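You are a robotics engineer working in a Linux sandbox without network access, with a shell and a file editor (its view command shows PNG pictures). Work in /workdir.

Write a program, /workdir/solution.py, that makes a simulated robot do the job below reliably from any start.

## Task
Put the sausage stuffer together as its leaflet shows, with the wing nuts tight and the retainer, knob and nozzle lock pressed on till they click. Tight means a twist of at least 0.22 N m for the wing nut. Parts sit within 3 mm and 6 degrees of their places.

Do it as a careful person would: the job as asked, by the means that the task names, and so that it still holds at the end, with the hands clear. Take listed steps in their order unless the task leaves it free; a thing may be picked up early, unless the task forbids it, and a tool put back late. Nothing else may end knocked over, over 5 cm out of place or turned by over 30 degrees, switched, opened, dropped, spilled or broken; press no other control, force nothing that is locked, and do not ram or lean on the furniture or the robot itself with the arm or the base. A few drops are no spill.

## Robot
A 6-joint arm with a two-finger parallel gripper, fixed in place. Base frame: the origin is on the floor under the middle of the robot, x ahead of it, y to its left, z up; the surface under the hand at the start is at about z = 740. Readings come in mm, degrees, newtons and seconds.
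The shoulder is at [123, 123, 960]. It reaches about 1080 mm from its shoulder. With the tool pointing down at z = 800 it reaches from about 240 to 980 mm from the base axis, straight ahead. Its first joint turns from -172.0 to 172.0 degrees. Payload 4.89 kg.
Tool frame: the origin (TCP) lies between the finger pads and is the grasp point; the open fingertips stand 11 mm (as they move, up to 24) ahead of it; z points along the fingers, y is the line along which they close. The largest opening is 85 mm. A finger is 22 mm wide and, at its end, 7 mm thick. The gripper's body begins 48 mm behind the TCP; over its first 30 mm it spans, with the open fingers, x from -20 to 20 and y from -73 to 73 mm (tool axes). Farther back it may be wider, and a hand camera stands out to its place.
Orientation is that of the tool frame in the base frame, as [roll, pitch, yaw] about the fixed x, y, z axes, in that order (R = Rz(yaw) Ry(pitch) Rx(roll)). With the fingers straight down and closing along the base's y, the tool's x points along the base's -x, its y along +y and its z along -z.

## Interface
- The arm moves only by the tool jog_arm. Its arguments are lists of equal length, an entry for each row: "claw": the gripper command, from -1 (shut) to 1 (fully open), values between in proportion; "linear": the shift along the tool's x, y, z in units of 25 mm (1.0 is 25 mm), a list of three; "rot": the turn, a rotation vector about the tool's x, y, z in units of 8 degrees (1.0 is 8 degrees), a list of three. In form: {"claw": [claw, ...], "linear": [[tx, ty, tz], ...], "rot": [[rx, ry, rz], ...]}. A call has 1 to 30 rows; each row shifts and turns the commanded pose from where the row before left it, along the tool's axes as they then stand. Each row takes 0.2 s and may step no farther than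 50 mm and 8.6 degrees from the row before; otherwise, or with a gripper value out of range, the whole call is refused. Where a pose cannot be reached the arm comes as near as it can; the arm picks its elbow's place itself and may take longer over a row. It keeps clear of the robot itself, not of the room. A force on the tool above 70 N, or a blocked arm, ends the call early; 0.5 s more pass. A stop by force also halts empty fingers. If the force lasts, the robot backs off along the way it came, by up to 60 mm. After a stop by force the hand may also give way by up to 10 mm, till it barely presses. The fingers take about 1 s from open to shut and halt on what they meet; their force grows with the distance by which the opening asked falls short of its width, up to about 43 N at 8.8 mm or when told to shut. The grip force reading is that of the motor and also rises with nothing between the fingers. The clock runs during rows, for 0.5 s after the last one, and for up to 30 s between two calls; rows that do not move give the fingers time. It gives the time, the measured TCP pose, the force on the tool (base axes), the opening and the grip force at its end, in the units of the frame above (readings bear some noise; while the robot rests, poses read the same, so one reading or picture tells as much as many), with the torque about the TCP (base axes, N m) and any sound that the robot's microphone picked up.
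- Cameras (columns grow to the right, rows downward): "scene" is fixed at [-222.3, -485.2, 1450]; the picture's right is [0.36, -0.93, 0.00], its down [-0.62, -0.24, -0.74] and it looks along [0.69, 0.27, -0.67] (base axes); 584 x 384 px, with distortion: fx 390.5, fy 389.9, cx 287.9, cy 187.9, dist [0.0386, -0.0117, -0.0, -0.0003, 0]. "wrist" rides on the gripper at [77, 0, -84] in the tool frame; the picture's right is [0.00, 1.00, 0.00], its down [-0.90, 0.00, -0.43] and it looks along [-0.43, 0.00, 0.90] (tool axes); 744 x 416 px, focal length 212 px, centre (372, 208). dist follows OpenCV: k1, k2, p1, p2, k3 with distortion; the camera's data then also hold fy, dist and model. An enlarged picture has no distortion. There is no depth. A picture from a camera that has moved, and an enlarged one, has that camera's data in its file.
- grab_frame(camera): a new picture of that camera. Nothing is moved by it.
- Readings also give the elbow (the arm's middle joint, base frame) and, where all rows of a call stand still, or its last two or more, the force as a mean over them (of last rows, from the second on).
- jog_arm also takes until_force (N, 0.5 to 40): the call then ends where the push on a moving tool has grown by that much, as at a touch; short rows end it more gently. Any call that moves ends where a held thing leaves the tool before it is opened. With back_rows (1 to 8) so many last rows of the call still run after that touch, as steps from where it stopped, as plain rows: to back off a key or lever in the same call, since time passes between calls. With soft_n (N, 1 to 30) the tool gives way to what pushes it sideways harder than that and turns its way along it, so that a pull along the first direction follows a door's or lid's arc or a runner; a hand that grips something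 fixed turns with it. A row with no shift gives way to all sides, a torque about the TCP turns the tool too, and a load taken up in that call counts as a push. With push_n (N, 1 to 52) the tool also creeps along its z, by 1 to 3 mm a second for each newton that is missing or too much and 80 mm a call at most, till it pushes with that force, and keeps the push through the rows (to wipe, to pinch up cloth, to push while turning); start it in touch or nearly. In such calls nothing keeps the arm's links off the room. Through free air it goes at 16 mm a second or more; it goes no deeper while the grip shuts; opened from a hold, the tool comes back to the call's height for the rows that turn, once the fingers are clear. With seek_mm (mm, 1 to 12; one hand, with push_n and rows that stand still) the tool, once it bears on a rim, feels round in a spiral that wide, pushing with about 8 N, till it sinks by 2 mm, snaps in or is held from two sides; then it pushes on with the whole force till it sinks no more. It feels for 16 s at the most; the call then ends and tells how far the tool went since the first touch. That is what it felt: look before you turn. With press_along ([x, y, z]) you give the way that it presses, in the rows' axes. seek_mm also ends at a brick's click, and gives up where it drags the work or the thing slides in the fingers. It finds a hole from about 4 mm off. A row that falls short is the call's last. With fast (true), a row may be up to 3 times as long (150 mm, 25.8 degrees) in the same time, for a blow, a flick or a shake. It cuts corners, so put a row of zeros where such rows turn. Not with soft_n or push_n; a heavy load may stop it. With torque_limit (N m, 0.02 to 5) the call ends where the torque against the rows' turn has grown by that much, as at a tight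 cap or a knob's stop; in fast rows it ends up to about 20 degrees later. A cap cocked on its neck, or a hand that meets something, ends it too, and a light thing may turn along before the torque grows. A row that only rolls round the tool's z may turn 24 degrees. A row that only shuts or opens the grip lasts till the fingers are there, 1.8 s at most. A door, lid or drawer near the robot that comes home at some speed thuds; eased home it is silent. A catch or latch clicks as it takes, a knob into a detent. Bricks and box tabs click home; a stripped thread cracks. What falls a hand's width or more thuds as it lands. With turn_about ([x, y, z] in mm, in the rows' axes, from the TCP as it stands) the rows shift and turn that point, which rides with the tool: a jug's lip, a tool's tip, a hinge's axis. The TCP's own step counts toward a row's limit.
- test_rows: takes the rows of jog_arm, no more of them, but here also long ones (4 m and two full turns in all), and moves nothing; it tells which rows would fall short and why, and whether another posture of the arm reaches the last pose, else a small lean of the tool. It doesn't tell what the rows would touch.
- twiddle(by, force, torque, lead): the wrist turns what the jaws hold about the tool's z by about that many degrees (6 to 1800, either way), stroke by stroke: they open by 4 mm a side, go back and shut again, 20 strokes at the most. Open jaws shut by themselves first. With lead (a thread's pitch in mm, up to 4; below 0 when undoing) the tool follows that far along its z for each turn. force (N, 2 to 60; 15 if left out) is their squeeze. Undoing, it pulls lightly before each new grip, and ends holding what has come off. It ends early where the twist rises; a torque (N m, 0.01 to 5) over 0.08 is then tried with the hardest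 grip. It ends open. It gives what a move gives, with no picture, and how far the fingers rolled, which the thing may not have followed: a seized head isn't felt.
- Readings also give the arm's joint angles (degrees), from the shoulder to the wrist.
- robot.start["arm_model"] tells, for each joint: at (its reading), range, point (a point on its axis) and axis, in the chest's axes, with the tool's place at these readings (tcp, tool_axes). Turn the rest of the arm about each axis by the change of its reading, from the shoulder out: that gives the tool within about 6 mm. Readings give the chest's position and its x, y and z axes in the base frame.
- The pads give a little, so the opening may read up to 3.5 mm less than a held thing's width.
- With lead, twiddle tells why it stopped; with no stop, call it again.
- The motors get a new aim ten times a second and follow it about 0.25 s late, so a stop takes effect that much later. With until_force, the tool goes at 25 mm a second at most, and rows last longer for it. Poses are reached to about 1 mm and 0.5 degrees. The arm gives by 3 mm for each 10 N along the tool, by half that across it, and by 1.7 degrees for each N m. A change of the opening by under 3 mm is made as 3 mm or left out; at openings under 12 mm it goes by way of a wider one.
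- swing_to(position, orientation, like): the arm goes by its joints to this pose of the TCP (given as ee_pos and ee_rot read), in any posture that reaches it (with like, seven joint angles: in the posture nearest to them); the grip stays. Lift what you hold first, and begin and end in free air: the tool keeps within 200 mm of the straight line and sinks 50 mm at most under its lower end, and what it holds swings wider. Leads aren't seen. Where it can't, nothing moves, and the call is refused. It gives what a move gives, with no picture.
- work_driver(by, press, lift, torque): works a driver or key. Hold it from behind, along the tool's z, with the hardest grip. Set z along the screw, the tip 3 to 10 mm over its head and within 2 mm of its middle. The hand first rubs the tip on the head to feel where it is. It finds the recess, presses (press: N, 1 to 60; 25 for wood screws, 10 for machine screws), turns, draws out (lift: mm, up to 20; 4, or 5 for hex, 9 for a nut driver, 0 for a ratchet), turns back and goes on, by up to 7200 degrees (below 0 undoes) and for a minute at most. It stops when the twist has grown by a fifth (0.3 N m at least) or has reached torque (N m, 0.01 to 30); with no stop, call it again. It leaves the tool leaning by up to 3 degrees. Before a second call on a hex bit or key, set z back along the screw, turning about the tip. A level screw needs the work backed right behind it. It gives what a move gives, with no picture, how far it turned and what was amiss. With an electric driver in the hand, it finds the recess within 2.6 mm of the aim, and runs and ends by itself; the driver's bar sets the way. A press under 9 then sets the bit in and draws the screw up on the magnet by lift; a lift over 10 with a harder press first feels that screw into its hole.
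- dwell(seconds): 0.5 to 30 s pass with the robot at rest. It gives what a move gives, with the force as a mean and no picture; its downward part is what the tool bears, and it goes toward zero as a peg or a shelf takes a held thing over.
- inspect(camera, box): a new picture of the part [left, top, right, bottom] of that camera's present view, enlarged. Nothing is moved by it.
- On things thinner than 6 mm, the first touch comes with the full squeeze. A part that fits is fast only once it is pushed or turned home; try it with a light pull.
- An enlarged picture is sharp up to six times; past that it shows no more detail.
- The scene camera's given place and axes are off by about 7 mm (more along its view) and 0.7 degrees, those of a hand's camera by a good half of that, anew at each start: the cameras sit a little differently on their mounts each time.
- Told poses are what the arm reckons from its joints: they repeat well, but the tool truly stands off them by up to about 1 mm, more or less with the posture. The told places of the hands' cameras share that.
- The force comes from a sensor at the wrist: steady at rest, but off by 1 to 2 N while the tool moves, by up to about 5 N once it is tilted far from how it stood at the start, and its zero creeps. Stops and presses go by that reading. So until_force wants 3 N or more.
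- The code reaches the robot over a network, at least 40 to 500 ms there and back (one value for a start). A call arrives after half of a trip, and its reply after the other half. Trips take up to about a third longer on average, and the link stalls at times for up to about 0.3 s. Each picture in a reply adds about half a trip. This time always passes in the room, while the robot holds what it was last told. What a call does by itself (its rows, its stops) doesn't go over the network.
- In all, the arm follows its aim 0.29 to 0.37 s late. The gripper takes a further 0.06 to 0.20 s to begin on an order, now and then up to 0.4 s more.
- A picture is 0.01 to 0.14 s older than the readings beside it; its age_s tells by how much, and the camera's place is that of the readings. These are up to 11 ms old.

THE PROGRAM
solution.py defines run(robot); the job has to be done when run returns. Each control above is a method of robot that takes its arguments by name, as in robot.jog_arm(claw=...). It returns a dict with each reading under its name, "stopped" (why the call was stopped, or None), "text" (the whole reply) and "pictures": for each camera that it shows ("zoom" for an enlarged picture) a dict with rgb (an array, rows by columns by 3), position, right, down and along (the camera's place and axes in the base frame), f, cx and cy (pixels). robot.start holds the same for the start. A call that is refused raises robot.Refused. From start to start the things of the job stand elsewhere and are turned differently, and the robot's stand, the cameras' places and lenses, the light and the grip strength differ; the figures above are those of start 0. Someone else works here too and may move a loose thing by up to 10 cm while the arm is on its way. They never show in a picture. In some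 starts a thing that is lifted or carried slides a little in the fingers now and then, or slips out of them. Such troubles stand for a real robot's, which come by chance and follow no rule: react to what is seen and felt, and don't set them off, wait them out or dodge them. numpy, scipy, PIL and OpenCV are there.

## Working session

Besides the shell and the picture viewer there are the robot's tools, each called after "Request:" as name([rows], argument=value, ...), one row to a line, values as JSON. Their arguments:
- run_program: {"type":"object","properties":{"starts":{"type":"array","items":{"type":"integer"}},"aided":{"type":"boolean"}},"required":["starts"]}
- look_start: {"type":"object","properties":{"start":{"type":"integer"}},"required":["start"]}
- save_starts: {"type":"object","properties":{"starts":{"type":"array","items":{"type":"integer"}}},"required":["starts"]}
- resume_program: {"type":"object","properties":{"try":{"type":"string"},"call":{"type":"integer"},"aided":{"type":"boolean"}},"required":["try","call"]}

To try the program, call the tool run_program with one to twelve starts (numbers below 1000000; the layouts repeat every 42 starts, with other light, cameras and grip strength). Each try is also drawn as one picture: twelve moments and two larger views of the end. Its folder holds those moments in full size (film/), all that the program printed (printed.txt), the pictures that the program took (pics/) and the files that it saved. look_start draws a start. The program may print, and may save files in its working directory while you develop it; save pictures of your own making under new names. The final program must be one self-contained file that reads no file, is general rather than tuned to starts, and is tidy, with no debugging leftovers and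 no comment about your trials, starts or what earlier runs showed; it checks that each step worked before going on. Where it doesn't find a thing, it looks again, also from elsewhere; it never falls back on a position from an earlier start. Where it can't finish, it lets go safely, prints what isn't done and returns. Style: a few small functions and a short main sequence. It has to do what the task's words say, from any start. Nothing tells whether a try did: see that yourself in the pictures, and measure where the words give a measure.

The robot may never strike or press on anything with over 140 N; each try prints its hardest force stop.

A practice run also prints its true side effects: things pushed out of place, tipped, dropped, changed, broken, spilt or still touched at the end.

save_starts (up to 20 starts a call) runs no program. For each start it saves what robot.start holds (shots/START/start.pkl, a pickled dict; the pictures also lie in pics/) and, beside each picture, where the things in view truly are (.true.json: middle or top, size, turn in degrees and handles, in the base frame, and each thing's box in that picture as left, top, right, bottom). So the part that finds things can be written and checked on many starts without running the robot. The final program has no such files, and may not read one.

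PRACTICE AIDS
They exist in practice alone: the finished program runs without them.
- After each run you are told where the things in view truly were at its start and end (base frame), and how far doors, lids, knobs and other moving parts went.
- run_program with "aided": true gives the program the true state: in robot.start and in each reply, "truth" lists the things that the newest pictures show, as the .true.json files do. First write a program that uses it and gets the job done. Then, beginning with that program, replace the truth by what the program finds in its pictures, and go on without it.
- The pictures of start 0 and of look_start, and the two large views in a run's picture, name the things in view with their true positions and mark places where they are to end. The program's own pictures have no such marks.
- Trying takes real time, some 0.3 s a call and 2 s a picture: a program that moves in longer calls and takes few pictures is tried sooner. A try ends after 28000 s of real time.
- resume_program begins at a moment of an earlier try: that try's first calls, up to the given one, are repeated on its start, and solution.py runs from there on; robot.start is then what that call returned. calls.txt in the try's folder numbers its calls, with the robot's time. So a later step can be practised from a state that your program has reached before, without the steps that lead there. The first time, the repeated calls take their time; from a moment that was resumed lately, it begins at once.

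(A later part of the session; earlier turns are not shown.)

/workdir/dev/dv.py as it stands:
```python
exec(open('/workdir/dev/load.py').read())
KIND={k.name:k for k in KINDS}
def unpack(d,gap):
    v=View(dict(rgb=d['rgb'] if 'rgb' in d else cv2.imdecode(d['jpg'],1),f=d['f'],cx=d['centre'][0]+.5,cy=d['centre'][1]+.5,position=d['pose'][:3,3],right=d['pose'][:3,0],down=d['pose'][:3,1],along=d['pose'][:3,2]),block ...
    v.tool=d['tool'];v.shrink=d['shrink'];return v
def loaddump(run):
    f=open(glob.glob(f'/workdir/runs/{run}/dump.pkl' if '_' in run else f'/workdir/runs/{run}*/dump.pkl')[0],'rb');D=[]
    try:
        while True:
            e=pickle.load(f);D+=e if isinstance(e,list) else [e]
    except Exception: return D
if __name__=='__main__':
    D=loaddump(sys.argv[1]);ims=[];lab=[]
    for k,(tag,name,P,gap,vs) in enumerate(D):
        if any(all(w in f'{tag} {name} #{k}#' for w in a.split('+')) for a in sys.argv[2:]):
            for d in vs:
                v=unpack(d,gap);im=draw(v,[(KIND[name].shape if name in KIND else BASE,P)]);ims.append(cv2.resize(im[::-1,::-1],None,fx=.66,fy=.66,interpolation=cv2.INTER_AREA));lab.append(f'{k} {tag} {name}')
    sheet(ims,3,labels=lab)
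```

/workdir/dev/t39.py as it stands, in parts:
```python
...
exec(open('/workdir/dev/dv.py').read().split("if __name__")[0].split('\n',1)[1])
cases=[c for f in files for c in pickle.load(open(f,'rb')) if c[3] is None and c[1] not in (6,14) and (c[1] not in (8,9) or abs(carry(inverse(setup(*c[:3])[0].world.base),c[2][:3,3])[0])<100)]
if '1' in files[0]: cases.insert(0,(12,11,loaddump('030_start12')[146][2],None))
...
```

```bash
cd /workdir; sed -n '/== 14 /,$p' runs/035_start1/printed.txt | grep -v "slid 0\|watch\|confirm" | cut -c1-160 | head -60
```

```text
== 14 nozzle lock 312.6 cpu 64
  #22 locate nozzle lock 0.94 moved [-0.1 -0.3  0.1] tilt 155.7 at [440.3 -62.    3.1] unseen
  plan False 3.4 w 38 tilt 48 origin in tool [-3.62 -0.   17.26]
  at pick -5.5 [0.29 0.25 0.29] [-0.2, -0.7, 1.5] 38.0 40.0
     slid 5.6 [-3.7  0.  -1.4] -16.7
Trying again: the nozzle lock gave way as it was gripped.
  #26 locate outlet cup 0.83 moved [-0.1  0.   0. ] tilt 0.0 at [-0.1 -0.2  0.1] TRUE-est [-0.2 -0.9  0. ] tilt 0/0
  #29 locate nozzle lock 0.95 moved [0.  0.  0.3] tilt 155.4 at [440.3 -62.1   3.2] unseen
  plan False 3.4 w 38 tilt 23 origin in tool [-8.29  0.   15.01]
  at pick -5.5 [-0.32 -0.21  0.12] [-0.2, -0.7, 0.5] 38.0 39.7
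  lower 0.5 at [396.3 -53.7   3.9] off [ 0.09 -1.04] [-3.2, 2.0, 4.4] False 38.0 None
  #34 locate nozzle lock 0.93 moved [ 0.4 -1.3  0.9] tilt 89.9 at [396.3 -53.3   4.3] unseen
  result False [396.68  -8.8  -27.67] 89.9
  #35 locate nozzle lock 0.96 moved [-0.1  0.2  0.5] tilt 90.4 at [396.2 -53.6   4. ] unseen
  plan False 5.1 w 38 tilt 30 origin in tool [-9.8  -0.   27.46]
  at pick -4.7 [-0.02  0.29  0.13] [-0.8, -0.6, 0.5] 38.0 39.7
  lower 0.9 at [386.5 -62.4  -4.7] off [-0.07  0.69] [-5.1, 3.4, 2.6] True 38.0 None
  #40 locate nozzle lock 0.90 moved [0.1 0.2 0.4] tilt 0.0 at [386.7 -62.   -5.2] unseen
  result False [387.16 -17.49 -37.19] 0.0
  #41 locate nozzle lock 0.95 moved [-0.4  0.1  0.6] tilt 0.0 at [386.9 -62.4  -5. ] unseen
  plan True 1.9 w 38 tilt 0 origin in tool [-3.5   0.   26.76]
  at pick -5.5 [-0.15  0.53  0.48] [-1.2, 0.2, -0.3] 38.0 40.0
  lower 6.0 at [ -0.5 -41.9  39. ] off [ 0.38 -0.15] [-1.3, 0.3, 0.0] True 38.0 None
  feel -1.5 stopped in row 3: it sank and bears again, or is held from two sides; the commanded pose is now the measured one
  #46 locate nozzle lock 0.95 moved [-1.3 -0.5 -0.9] tilt 0.0 at [  1.  -42.8  32.1] unseen
  press tilt 0 cam -165
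  press [0.5 0.5 2.4] [-1.3, -0.4, 0.5] 20.0 None
  press [0.4 0.4 0.4] [-1.5, -0.1, 0.5] 20.0 None
  press [ 0.6  0.4 -0.4] [-1.9, 0.3, 3.1] 20.0 None
  press [ 0.6  0.4 -0.5] [-2.6, 1.2, 7.2] 20.0 None
  press [ 0.7  0.3 -0.5] [-3.1, 2.1, 11.8] 20.0 None
  press [ 0.8  0.3 -0.5] [-3.8, 3.2, 16.3] 20.4 None
  press [ 0.9  0.2 -0.6] [-4.6, 4.1, 20.8] 20.4 None
  press [ 0.8  0.2 -0.6] [-3.1, 4.0, 25.0] 20.4 None
  press [ 0.6 -0.6 -0.2] [-1.7, -0.1, 0.3] 19.6 None
  press [ 0.7 -0.6 -0.2] [-2.3, 0.6, 4.5] 19.6 None
  press [ 0.7 -0.6 -0.3] [-3.2, 1.5, 9.2] 19.6 None
  press [ 0.8 -0.7 -0.3] [-3.8, 2.7, 13.7] 20.0 None
  press [ 0.9 -0.8 -0.4] [-4.7, 3.7, 18.3] 20.0 None
  press [ 1.1 -0.8 -0.4] [-5.3, 4.5, 22.9] 20.4 None
  press [ 1.4 -0.7 -0.5] [-6.3, 5.5, 27.2] 20.8 None
  press [ 1.3 -0.7 -0.5] [-4.5, 5.6, 31.6] 20.8 None
  press [ 1.  -0.4 -0.4] [-7.8, 6.9, 36.3] 19.2 None
  press tilt 18 cam 180
  press [0.4 0.2 2.3] [-0.9, -0.5, 0.4] 20.0 None
  press [0.4 0.3 0.1] [-0.8, -0.7, 0.5] 20.0 None
  press [ 0.4  0.4 -0.4] [-1.5, -0.4, 3.0] 20.0 None
  press [ 0.5  0.3 -0.6] [-2.5, 0.3, 6.6] 20.8 None
  press [ 0.6  0.2 -0.8] [-3.3, 0.7, 11.0] 21.2 None
  press [ 0.4  0.3 -0.9] [-2.1, 0.9, 13.5] 21.6 None
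  press [ 1.3 -0.6 -0.6] [-0.4, -1.1, 17.1] 19.2 None
  press [ 1.5 -0.8 -0.6] [-1.3, 0.8, 24.5] 19.2 None
  press [ 1.5 -0.8 -0.7] [-2.0, 1.3, 28.7] 19.6 None
  press [ 1.6 -0.9 -0.8] [-2.9, 1.8, 33.6] 19.6 None
  press [ 1.6 -0.9 -0.8] [-3.6, 2.0, 35.8] 20.0 None
  press [ 1.7 -1.  -0.9] [-4.3, 2.4, 40.4] 20.4 None
Trying again: the nozzle lock does not click.
  #47 locate outlet cup 0.75 moved [ 0.2 -0.8  0.2] tilt 0.0 at [0.1 0.5 0.2] TRUE-est [-0.4 -1.  -0.2] tilt 0/0
  #48 locate nozzle lock 0.94 moved [ 0.7 -0.6  0. ] tilt 179.5 at [  0.8 -41.9  48.1] unseen
  #49 locate nozzle lock 0.96 moved [ 0.1 -0.1 -0.3] tilt 179.9 at [  0.7 -41.7  47.8] unseen
```

```bash
cd /workdir; sed -n '/== 3 /,$p' runs/035_start2/printed.txt | grep -v "slid 0\|watch\|confirm" | cut -c1-140 | head -14; echo; sed -n '/== offc/,$p' runs/035_start3/printed.txt | grep -v "confirm" | cut -c1-150 | head -60; for s in 4 15 17; do sed -n '/== 5 /,$p' runs/035_start$s/printed.txt | grep -E "lower|Trying" | cut -c1-120; done
```

```text
== offcentre 5
  #7 locate cross head 0.96 moved [0.4 0.2 0.1] tilt 0.0 at [-341.4  -76.2   -5.3] TRUE-est [0.1 0.3 0.2] tilt 0/0
  plan True 7.8 w 48 tilt 0 origin in tool [54.    0.   23.27]
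  at pick -4.1 [ 0.12 -0.18  0.34] [0.4, -0.2, 0.2] 47.9 30.5
  #9 watch [0.96 0.91] [-0.1  0.3  0.3  0.3 -0.5  0. ] gap 47.9 30.6 TRUE-est [0.3 0.3 0.7] tilt 0/0
     slid 0.1 [-0.2  0.   0.8] -0.5
  #10 watch [0.97 0.92] [ 0.1  0.1 -0.3 -0.4  0.3 -0. ] gap 47.9 30.4 TRUE-est [0.3 0.3 0.3] tilt 0/0
     slid 0.1 [-0.  0.  0.] 0.3
  #11 watch [0.91 0.86] [ 0.1  0.  -0.7 -0.3  0.8 -0. ] gap 47.9 30.0 TRUE-est [ 0.7 -0.   0.8] tilt 0/0
     slid 0.2 [ 0.   0.  -0.6] 0.8
  lower -0.5 at [  0.4  -0.4 156.5] off [-0.54 -0.  ] [0.7, 0.2, -2.2] False 47.9 None
  #12 locate cross head 0.90 moved [-0.2 -0.2  0. ] tilt 0.0 at [  0.3   0.  157. ] TRUE-est [ 0.   0.7 -0.2] tilt 0/0
== offcentre 3
  #13 locate cross head 0.95 moved [-0.1  0.  -0. ] tilt 0.0 at [  0.4  -0.1 157. ] TRUE-est [ 0.2  0.7 -0.2] tilt 0/0
  plan True 4.8 w 48 tilt 0 origin in tool [-36.     0.     9.27]
  at pick -5.5 [ 0.07  0.34 -0.12] [0.8, 0.3, -0.1] 47.6 30.5
  #15 watch [0.95 0.9 ] [-0.3  0.1  0.3 -0.4 -0.2  0. ] gap 47.6 29.6 TRUE-est [ 0.2  0.6 -0.2] tilt 0/0
     slid 0.2 [-0.2  0.   0.2] -0.2
  #16 watch [0.96 0.91] [-0.1 -0.   0.   0.4 -0.2  0. ] gap 47.6 30.1 TRUE-est [0.2 0.4 0.2] tilt 0/0
     slid 0.2 [-0.  0. -0.] -0.2
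  #17 watch [0.96 0.91] [-0.1 -0.   0.   0.4 -0.2  0. ] gap 47.6 30.2 TRUE-est [-0.3  0.4  0.4] tilt 0/0
     slid 0.2 [-0.1  0.  -0. ] -0.2
  lower 0.2 at [  0.3   0.4 157.2] off [ 0.07 -0.48] [1.1, 0.6, -0.4] False 47.6 None
  #18 locate cross head 0.94 moved [-0.  -0.4  0.1] tilt 0.0 at [  0.3   0.3 157.1] TRUE-est [-0.1 -0.1 -0.3] tilt 0/0
== 0 outlet cup 342.8 cpu 107
  #22 locate outlet cup 0.79 moved [0.3 0.2 0.5] tilt 0.0 at [-222.6  -49.7   -5.1] TRUE-est [0.2 0.4 0. ] tilt 0/0
  plan False 0.6 w 58.6 tilt 0 origin in tool [ 0.    0.   27.12]
  at pick -5.5 [-0.03 -0.14  0.39] [0.5, 0.4, 0.2] 58.4 29.8
  #24 watch [0.79 0.73] [-0.   0.2 -0.6 -0.3 -0.5  0. ] gap 58.4 29.5 TRUE-est [0.4 0.4 0.6] tilt 0/0
     slid 0.5 [-0.4  0.  -0.1] -0.5
  #25 watch [0.81 0.75] [ 0.1  0.  -0.2  0.   0.2 -0. ] gap 58.4 29.4 TRUE-est [0.2 0.4 0.3] tilt 0/0
     slid 0.1 [ 0.1  0.  -0.1] 0.2
  #26 watch [0.81 0.77] [ 0.3 -0.  -0.3 -0.1  0.5 -0. ] gap 58.4 29.2 TRUE-est [0.1 0.7 0.4] tilt 0/0
     slid 0.3 [ 0.3  0.  -0.3] 0.5
  lower 0.5 at [-193.6 -102.7   -5.2] off [ 0.88 -0.62] [0.7, 0.4, 0.0] False 58.1 None
  #27 locate outlet cup 0.80 moved [ 0.  -0.6  0.9] tilt 0.0 at [-193.8 -103.4   -4.9] TRUE-est [ 0.5 -0.3 -0.3] tilt 0/0
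  result False [-193.77 -103.39   -4.86] 0.0
  #28 locate outlet cup 0.81 moved [0.  0.1 0.8] tilt 0.0 at [-193.8 -103.4   -4.9] TRUE-est [ 0.5 -0.3 -0.2] tilt 0/0
  plan False 0.6 w 58.6 tilt 0 origin in tool [ 0.   -0.   27.12]
  at pick -5.5 [-0.33  0.09 -0.22] [0.1, 0.8, 0.0] 58.8 29.2
  #30 watch [0.8  0.72] [ 0.2  0.3 -0.8 -0.5 -0.3 -0. ] gap 58.8 29.3 TRUE-est [ 0.7 -0.1  0.6] tilt 0/0
     slid 0.4 [-0.1  0.  -0.3] -0.3
  #31 watch [0.85 0.73] [-0.1 -0.1  0.1  0.2 -0.1  0. ] gap 58.8 28.7 TRUE-est [ 0.1 -0.   1. ] tilt 0/0
     slid 0.1 [ 0.  0. -0.] -0.1
  #32 watch [0.85 0.78] [-0.  -0.1  0.1  0.2 -0.1  0. ] gap 58.8 29.7 TRUE-est [0.7 0.5 0.6] tilt 0/0
     slid 0.0 [ 0.  0. -0.] -0.1
  lower 0.2 at [-193.9 -104.    -5.5] off [0.2  0.49] [0.4, 0.4, -2.5] True 58.8 None
  #33 locate outlet cup 0.81 moved [0.5 0.8 0.7] tilt 0.0 at [-194.4 -104.    -5.1] TRUE-est [ 0.1  0.4 -0. ] tilt 0/0
  result False [-194.36 -104.02   -5.1 ] 0.0
  #34 locate outlet cup 0.82 moved [ 0.2 -0.1  0.3] tilt 0.0 at [-194.4 -103.8   -5.4] TRUE-est [-0.1  0.5  0.3] tilt 0/0
  plan False 0.6 w 58.6 tilt 0 origin in tool [ 0.    0.   27.12]
  at pick -5.5 [-0.29  0.22 -0.11] [0.8, 0.5, -0.2] 58.4 30.3
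  #36 watch [0.81 0.76] [ 0.3  0.1 -0.6  0.1 -0.5 -0. ] gap 58.4 29.9 TRUE-est [-0.2  0.3  0.5] tilt 0/0
     slid 0.3 [ 0.2  0.  -0.5] -0.5
  #37 watch [0.81 0.76] [ 0.  -0.  -0.   0.1  0.   0. ] gap 58.4 30.2 TRUE-est [0.1 0.3 0.8] tilt 0/0
     slid 0.0 [0. 0. 0.] 0.0
  #38 watch [0.81 0.76] [ 0. -0. -0. -0. -0. -0.] gap 58.4 29.8 TRUE-est [0.5 0.1 0.3] tilt 0/0
     slid 0.0 [0. 0. 0.] -0.0
  lower 0.2 at [-193.9 -103.7   -5.5] off [0.4  0.22] [0.7, 0.7, -2.6] True 58.4 None
  #39 locate outlet cup 0.82 moved [0.5 0.1 0.3] tilt 0.0 at [-193.9 -103.5   -5.4] TRUE-est [-0.   0.1  0.3] tilt 0/0
  lower -0.6 at [ 0.3 -0.  36.4] off [ 0.21 -0.26] [-0.6, -0.3, -0.4] False 51.7 None
  lower 7.5 at [  0.4   0.2 164.5] off [-0.16 -0.38] [-0.6, -1.9, -0.3] True 48.1 None
  lower 7.1 at [  0.2   0.6 164.1] off [-0.75 -0.58] [0.2, -0.3, 0.7] True 48.1 None
  lower 7.4 at [  0.4   0.5 164.4] off [-0.38  0.22] [-3.3, 1.3, 1.3] True 48.1 None
  lower -0.6 at [  1.7   0.4 156.4] off [-0.45 -0.61] [0.6, 0.5, -1.7] False 48.1 None
  lower 5.6 at [-0.6  0.4 42.6] off [0.6  0.29] [-1.3, 1.8, -1.5] True 52.1 None
  lower -0.5 at [-1.1  1.1 36.5] off [0.46 0.13] [-2.0, 1.5, 0.8] False 52.1 None
  lower -0.7 at [  0.6  -0.8 156.3] off [-0.95  0.17] [-1.2, 2.2, 0.8] False 47.9 None
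  lower -0.7 at [-1.  -0.4 36.3] off [0.5  0.35] [1.4, -0.8, -2.1] False 52.0 None
  lower -0.4 at [  0.   -0.2 156.6] off [-0.18  0.16] [0.5, -0.8, -1.6] False 48.1 None
```

```bash
cd /workdir; sed -n '/#48 locate/,$p' runs/035_start1/printed.txt | grep -v "slid 0\|watch\|confirm\|press \[" | cut -c1-160 | head -70
```

```text
  #48 locate nozzle lock 0.94 moved [ 0.7 -0.6  0. ] tilt 179.5 at [  0.8 -41.9  48.1] unseen
  #49 locate nozzle lock 0.96 moved [ 0.1 -0.1 -0.3] tilt 179.9 at [  0.7 -41.7  47.8] unseen
  plan False 6.0 w 38 tilt 54 origin in tool [-10.69   0.    14.32]
  at pick -5.5 [ 0.28  0.   -0.06] [-3.9, 1.1, 0.9] 38.0 41.0
  !! MOVED outlet cup [ 583. -371.  779.] [ 583. -371.  810.] tilt 0 t 713.2 hand [ 550. -339.  834.]
Trying again: the arm was stopped on its way: stopped in row 4: the force on the tool passed its limit at 70 N (the readings are from after the stop); the comma
  !! MOVED outlet cup [ 583. -371.  810.] [ 572. -360.  787.] tilt 0 t 746.2 hand [ 641. -343.  936.]
  #53 locate outlet cup 0.52 moved [-9.6 12.3  5.6] tilt 0.0 at [ -0.1 -15.1   5.8] TRUE-est [-1.9 -1.3  2.2] tilt 0/0
Trying again: the outlet cup is not where it should be.
  #54 locate nozzle lock 0.65 moved [-6.7  6.4 -2.1] tilt 143.8 at [  1.  -57.4  54.9] unseen
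  #55 locate nozzle lock 0.95 moved [-3.7  3.6  2. ] tilt 179.5 at [  0.8 -57.1  56.4] unseen
  plan False 5.6 w 38 tilt 48 origin in tool [-12.25  -0.    13.44]
  at pick -5.5 [ 0.12 -0.18  0.17] [-3.1, 1.0, 0.7] 38.0 41.1
  !! MOVED outlet cup [ 572. -360.  787.] [ 572. -360.  806.] tilt 0 t 802.0 hand [ 539. -328.  830.]
Trying again: the arm was stopped on its way: stopped in row 4: the force on the tool passed its limit at 70 N (the readings are from after the stop); the comma
  !! MOVED outlet cup [ 572. -360.  806.] [ 559. -347.  786.] tilt 10 t 834.1 hand [ 640. -343.  936.]
  #59 locate outlet cup 0.26 moved [-1.6 -1.3 -0. ] tilt 18.9 at [-4.  -6.6 -2. ] TRUE-est [-22.8  25.3   6.9] tilt 10/19
Trying again: the outlet cup is not where it should be.
  #60 locate nozzle lock 0.53 moved [ -6.5   4.4 -10.2] tilt 134.4 at [  2.5 -60.6  41.8] unseen
Trying again: the nozzle lock is not where it should be.
  #61 locate nozzle lock 0.09 moved [-0.4  0.4  0. ] tilt 0.0 at [  0.7 -49.1  33. ] unseen
  survey 0 -45 ['nozzle lock'] 869.4
  doubt nozzle lock 0.49 [  8. -85.  29.] 87
  #64 locate nozzle lock 0.57 moved [2.4 1.1 2.9] tilt 61.4 at [  5.1 -92.6  31.5] unseen
  survey 325 -65 ['nozzle lock'] 929.3
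  survey -325 -65 ['nozzle lock'] 954.6
  survey 200 -120 ['nozzle lock'] 983.0
  survey -200 -120 ['nozzle lock'] 1011.5
  survey 380 70 ['nozzle lock'] 1052.5
  survey -380 70 ['nozzle lock'] 1091.3
  survey 540 -90 ['nozzle lock'] 1147.7
  survey -540 -90 ['nozzle lock'] 1173.2
  survey 0 -45 ['nozzle lock'] 1242.6
  doubt nozzle lock 0.5 [  3. -85.  17.] 21
  survey 325 -65 ['nozzle lock'] 1289.5
  survey -325 -65 ['nozzle lock'] 1314.5
  survey 200 -120 ['nozzle lock'] 1342.9
  survey -200 -120 ['nozzle lock'] 1371.1
  survey 380 70 ['nozzle lock'] 1411.1
  survey -380 70 ['nozzle lock'] 1451.8
  survey 540 -90 ['nozzle lock'] 1508.0
  survey -540 -90 ['nozzle lock'] 1533.6
Traceback (most recent call last):
  File "solution.py", line 1872, in run
    if which==1: go(0);invert(LOCK);go(14)
                                    ~~^^^^
  File "solution.py", line 1867, in go
    CURRENT[0]=STEPS[k].kind.name;save_state(job,k);LOG('==',k,STEPS[k].kind.name,job.arm.reading['time'],'cpu',round(time.process_time()));job.install(STEPS[k]
                                                                                                                                            ~~~~~~~~~~~^^^^^^^^^
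  File "solution.py", line 1776, in install
    if self.attempt(step):
       ~~~~~~~~~~~~^^^^^^
  File "solution.py", line 1741, in attempt
    raise Stuck(f"the {step.kind.name} is nowhere to be seen")
<run_path>.Stuck: the nozzle lock is nowhere to be seen



                                                                                                                                                                
```

```bash
cd /workdir; sed -n '/== 2 /,$p' runs/035_start2/printed.txt | grep -v "slid 0\|watch\|confirm" | cut -c1-140 | head -24; cat dev/o1.txt dev/o2.txt | awk '{k=$2; n[k]++; if ($0 ~ /None/) m[k]++} END {for (k in n) print k, n[k], m[k]}'
```

```text
== 2 plunger 296.9 cpu 54
  #18 locate plunger 0.80 moved [-0.1  0.4  0.8] tilt 0.0 at [-412.3   64.1   -4.8] TRUE-est [-0.6 -0.4 -0.3] tilt 0/0
  plan True 0.6 w 12 tilt 0 origin in tool [  0.     0.   165.16]
  at pick -5.5 [0.03 0.59 0.99] [0.1, -0.5, 1.7] 11.5 21.3
  lower -1.0 at [-0.2 -0.1 36. ] off [-0.28  0.08] [0.2, 0.2, -1.1] False 11.5 None
  #23 locate plunger 0.80 moved [-0.5  0.2 -5.1] tilt 0.0 at [-0.1 -0.3 31.9] TRUE-est [-0.3  0.2 -0. ] tilt 0/0
  result False [ 0.19 -0.45 -5.08] 0.0
  #24 locate plunger 0.79 moved [-0.2 -0.   0.4] tilt 0.0 at [ 0.  -0.4 32.3] TRUE-est [-0.1  0.2 -0.4] tilt 0/0
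  #25 locate plunger 0.80 moved [-0.  -0.1 -0.2] tilt 0.0 at [ 0.1 -0.4 32.1] TRUE-est [-0.1  0.2 -0.2] tilt 0/0
  plan True 0.6 w 12 tilt 0 origin in tool [  0.    -0.   165.16]
  at pick -5.5 [0.13 0.54 0.22] [-0.5, -0.5, -1.1] 12.0 24.1
  lower -0.4 at [-0.8 -0.3 36.6] off [0.06 0.68] [-0.4, 0.2, -0.9] False 12.0 None
  #30 locate plunger 0.77 moved [-0.2  0.3 -4.8] tilt 0.0 at [-0.4 -0.1 32.2] TRUE-est [ 0.4  0.1 -0.3] tilt 0/0
  result False [-0.08 -0.31 -4.83] 0.0
  #31 locate plunger 0.81 moved [ 0.1  0.  -0.2] tilt 0.0 at [-0.5 -0.1 31.9] TRUE-est [ 0.4  0.1 -0. ] tilt 0/0
  #32 locate plunger 0.79 moved [-0.3  0.   0.4] tilt 0.0 at [-0.2 -0.3 32.3] TRUE-est [ 0.7  0.  -0.4] tilt 0/0
  plan True 0.6 w 12 tilt 0 origin in tool [  0.     0.   165.16]
  at pick -5.5 [-0.29  0.44 -0.06] [-0.1, 0.2, -1.0] 12.0 24.3
     slid 2.8 [-0.7  0.   2.1] 1.9
     slid 3.2 [-0.4  0.   7.3] 0.2
     slid 4.2 [1.4 0.  5. ] -2.3
  lower -1.5 at [ 0.3 -0.3 35.5] off [-0.77 -0.08] [-0.7, 0.3, -1.4] False 12.0 None
  #39 locate plunger 0.78 moved [ 0.  -0.1 -5.2] tilt 0.0 at [-0.3  0.3 31.8] TRUE-est [0.2 0.5 0.1] tilt 0/0
  result False [ 0.04  0.1  -5.16] 0.0
4 34 
5 29 
6 71 37
7 32 6
12 42 6
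13 31 
14 42 2
```

```bash
cd /workdir/dev; cat o1.txt o2.txt | grep None | cut -c1-80 | awk '{print $2,$3,$4,$5,$6,$7,$8,$9,$10}' | sort -n | head -60; sed -e "s/c\[1\] not in (6,14) and/True and/" -e "/^if '1' in/d" t39.py > t49.py; (OMP_NUM_THREADS=1 timeout 200 python3 t49.py drops3.pkl > o3.txt 2>&1 &  OMP_NUM_THREADS=1 timeout 200 python3 t49.py drops4.pkl > o4.txt 2>&1; wait); cat o3.txt o4.txt | cut -c1-190
```

```text
6 cross head [-164. -6. 16.] 49 None 0.4
6 cross head [-183. -10. 19.] 87 None 0.2
6 cross head [-189. -20. 19.] 83 None 0.6
6 cross head [-192. 3. 13.] 36 None 0.4
6 cross head [-195. -123. 18.] 65 None 0.2
6 cross head [-195. -81. 10.] 27 None 0.2
6 cross head [-202. -16. 19.] 82 None 0.2
6 cross head [-212. -66. 17.] 57 None 1.4
6 cross head [-213. -30. 14.] 40 None 0.2
6 cross head [-217. -60. 13.] 37 None 0.2
6 cross head [-222. -17. 18.] 59 None 0.2
6 cross head [-222. -34. 18.] 60 None 0.2
6 cross head [-230. -24. 18.] 56 None 1.1
6 cross head [-233. -60. 19.] 83 None 0.2
6 cross head [-238. -60. 19.] 77 None 0.5
6 cross head [-241. -11. 19.] 90 None 0.4
6 cross head [-243. 33. 17.] 51 None 0.2
6 cross head [-252. -25. 18.] 90 None 2.2
6 cross head [-257. -12. 14.] 40 None 0.2
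6 cross head [-267. -37. 10.] 26 None 0.2
6 cross head [-271. -57. 19.] 70 None 0.9
6 cross head [-277. -70. 16.] 47 None 0.5
6 cross head [-284. -9. 19.] 87 None 0.2
6 cross head [-290. -91. 18.] 90 None 0.2
6 cross head [-306. -48. 19.] 70 None 0.3
6 cross head [-322. -91. 19.] 84 None 0.2
6 cross head [-341. -27. 19.] 89 None 1.9
6 cross head [-345. -61. 19.] 67 None 0.3
6 cross head [-361. -63. 18.] 89 None 1.7
6 cross head [-363. -93. 12.] 34 None 0.2
6 cross head [-371. -54. 19.] 85 None 0.6
6 cross head [-382. -22. 18.] 60 None 1.0
6 cross head [-388. -82. 18.] 90 None 0.2
6 cross head [-402. -32. 21.] 15 None 51.6
6 cross head [-409. -40. 13.] 34 None 0.2
6 cross head [-419. -60. 18.] 87 None 0.2
6 cross head [-471. -0. 6.] 48 None 1.4
7 guide bush [ 48. -30. 10.] 180 None
7 guide bush [ 92. -37. 15.] 90 None
7 guide bush [106. 7. 13.] 62 None 28.0
7 guide bush [15. 42. 11.] 180 None 11.5
7 guide bush [67. 28. 15.] 90 None 8.6
7 guide bush [91. 22. 15.] 90 None 12.4
12 palm knob [ 43. -39. 18.] 0 None
12 palm knob [ 49. -50. 19.] 67 None
12 palm knob [ 53. -56. 19.] 67 None
12 palm knob [-49. -40. 19.] 67 None 10.0
12 palm knob [104. -20. 19.] 67 None 92.5
12 palm knob [49. 30. 19.] 67 None 12.6
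14 nozzle lock [45. 9. 12.] 90 None 5.3
14 nozzle lock [91. 24. 8.] 0 None 18.5
15 6 cross head [-252.  -25.   18.] 90 ['shove->[-243.  -58.   17.]', 'shove->[-243.  -93.   18.]', 'shove->[-234. -127.   17.]', 'shove->[-243. -161.   18.]'] 6
17 12 palm knob [-49. -40.  19.] 67 ['NO SHOVE'] 13
7 6 cross head [-267.  -37.   10.] 26 ['shove->[-284.  -67.    9.]', 'shove->[-275. -101.   10.]', 'shove->[-258. -131.    9.]', 'shove->[-240. -161.   10.]'] 4
6 6 cross head [-290.  -91.   18.] 90 ['shove->[-299. -124.   18.]', 'shove->[-323. -149.   18.]', 'shove->[-332. -183.   18.]', 'shove->[-350. -213.   18.]'] 4
17 6 cross head [-202.  -16.   19.] 82 ['shove->[-193.  -50.   19.]', 'shove->[-184.  -83.   19.]', 'shove->[-175. -117.   19.]', 'shove->[-166. -151.   19.]'] 5
10 6 cross head [-183.  -10.   19.] 87 ['shove->[-174.  -43.   18.]', 'shove->[-183.  -77.   19.]', 'shove->[-183. -112.   19.]', 'shove->[-184. -147.   18.]'] 7
2 6 cross head [-284.   -9.   19.] 87 ['shove->[-275.  -42.   18.]', 'shove->[-266.  -76.   18.]', 'shove->[-266. -111.   18.]', 'shove->[-266. -146.   18.]'] 4
2 6 cross head [-419.  -60.   19.] 87 ['shove->[-401.  -90.   18.]', 'shove->[-392. -124.   18.]', 'shove->[-417. -149.   17.]', 'shove->[-441. -173.   18.]'] 5
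7 6 cross head [-361.  -63.   18.] 89 ['shove->[-386.  -88.   18.]', 'shove->[-410. -112.   18.]', 'shove->[-428. -143.   17.]', 'shove->[-452. -167.   17.]'] 5
10 12 palm knob [ 49. -50.  19.] 67 ['shove->[ 80. -32.  19.]', 'plan 11.2 False w42'] 24
18 6 cross head [-388.  -82.   18.] 90 ['shove->[-405. -112.   18.]', 'shove->[-414. -146.   17.]', 'shove->[-432. -176.   18.]', 'shove->[-441. -210.    8.]'] 5
7 6 cross head [-230.  -24.   18.] 56 ['shove->[-239.  -58.   17.]', 'shove->[-214.  -82.   17.]', 'shove->[-232. -113.   17.]', 'shove->[-214. -143.   17.]'] 9
15 6 cross head [-212.  -66.   18.] 57 ['shove->[-212. -101.   17.]', 'shove->[-195. -131.   17.]', 'shove->[-195. -166.   17.]', 'shove->[-195. -201.   17.]'] 4
18 12 palm knob [49. 30. 19.] 67 ['NO SHOVE'] 18
15 6 cross head [-192.    3.   13.] 36 ['shove->[-183.  -30.   12.]', 'shove->[-192.  -64.   13.]', 'shove->[-174.  -94.   12.]', 'shove->[-192. -124.   13.]'] 4
7 6 cross head [-233.  -60.   19.] 83 ['shove->[-215.  -90.   18.]', 'shove->[-233. -121.   19.]', 'shove->[-242. -154.   18.]', 'shove->[-251. -188.   19.]'] 8
17 6 cross head [-243.   33.   17.] 51 ['shove->[-243.   -2.   17.]', 'shove->[-243.  -36.   17.]', 'shove->[-252.  -70.   17.]', 'shove->[-261. -104.   17.]'] 5
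9 6 cross head [-271.  -57.   19.] 70 ['shove->[-271.  -92.   18.]', 'shove->[-271. -127.   19.]', 'shove->[-271. -162.   18.]', 'shove->[-246. -186.   19.]'] 3
15 7 guide bush [ 48. -30.  11.] 180 ['NO SHOVE'] 17
10 6 cross head [-257.  -12.   15.] 40 ['shove->[-266.  -46.   14.]', 'shove->[-275.  -80.   14.]', 'shove->[-285. -113.   14.]', 'shove->[-315. -131.   14.]'] 6
17 6 cross head [-222.  -17.   18.] 59 ['shove->[-222.  -52.   18.]', 'shove->[-231.  -85.   18.]', 'shove->[-214. -116.   18.]', 'shove->[-205. -149.   18.]'] 4
6 6 cross head [-217.  -60.   13.] 37 ['shove->[-226.  -93.   13.]', 'shove->[-226. -128.   13.]', 'shove->[-226. -163.   13.]', 'shove->[-201. -188.   12.]'] 5
17 14 nozzle lock [91. 24.  8.] 0 ['shove->[115.  -1.   8.]', 'plan 2.4 False w25'] 20
10 6 cross head [-341.  -27.   19.] 89 ['shove->[-359.  -57.   19.]', 'shove->[-359.  -92.   19.]', 'shove->[-325. -101.   18.]', 'shove->[-295. -119.   18.]'] 9
18 6 cross head [-213.  -30.   14.] 40 ['shove->[-204.  -63.   14.]', 'shove->[-204.  -98.   13.]', 'shove->[-187. -128.   14.]', 'shove->[-169. -158.   14.]'] 5
10 7 guide bush [91. 22. 15.] 90 ['shove->[109.  -8.  14.]', 'plan 7.3 True w30'] 14
2 6 cross head [-382.  -22.   18.] 60 ['shove->[-382.  -57.   18.]', 'shove->[-373.  -91.   17.]', 'shove->[-364. -124.   17.]', 'shove->[-330. -133.   18.]'] 4
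17 12 palm knob [104. -20.  19.] 67 ['shove->[113. -53.  18.]', 'plan 2.8 True w42'] 22
10 6 cross head [-471.   -0.    7.] 48 ['shove->[-505.   -9.    6.]', 'shove->[-539.   -9.    6.]', 'shove->[-564.   16.    6.]', 'shove->[-573.   49.    6.]'] 40
10 6 cross head [-371.  -54.   19.] 85 ['shove->[-389.  -84.   19.]', 'shove->[-406. -114.   19.]', 'shove->[-423. -144.   18.]', 'shove->[-432. -178.   19.]'] 7
2 6 cross head [-189.  -20.   19.] 83 ['shove->[-198.  -54.   18.]', 'shove->[-197.  -89.   18.]', 'shove->[-197. -123.   18.]', 'shove->[-180. -154.   18.]'] 4
18 6 cross head [-195.  -81.   10.] 27 ['shove->[-195. -115.   10.]', 'shove->[-186. -149.   10.]', 'shove->[-177. -183.    9.]', 'shove->[-160. -213.   10.]'] 3
18 6 cross head [-222.  -34.   18.] 60 ['shove->[-231.  -67.   18.]', 'shove->[-231. -102.   18.]', 'shove->[-231. -137.   18.]', 'shove->[-197. -146.   18.]'] 5
10 6 cross head [-402.  -32.   21.] 15 ['shove->[-385.  -62.   21.]', 'shove->[-367.  -93.   20.]', 'plan 2.6 True w48'] 64
7 6 cross head [-345.  -61.   19.] 67 ['shove->[-353.  -95.   18.]', 'shove->[-353. -130.   18.]', 'shove->[-353. -165.   19.]', 'shove->[-353. -199.   18.]'] 7
17 6 cross head [-322.  -91.   19.] 84 ['shove->[-331. -125.   19.]', 'shove->[-331. -160.   19.]', 'shove->[-331. -195.   18.]', 'shove->[-340. -228.   19.]'] 4
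```

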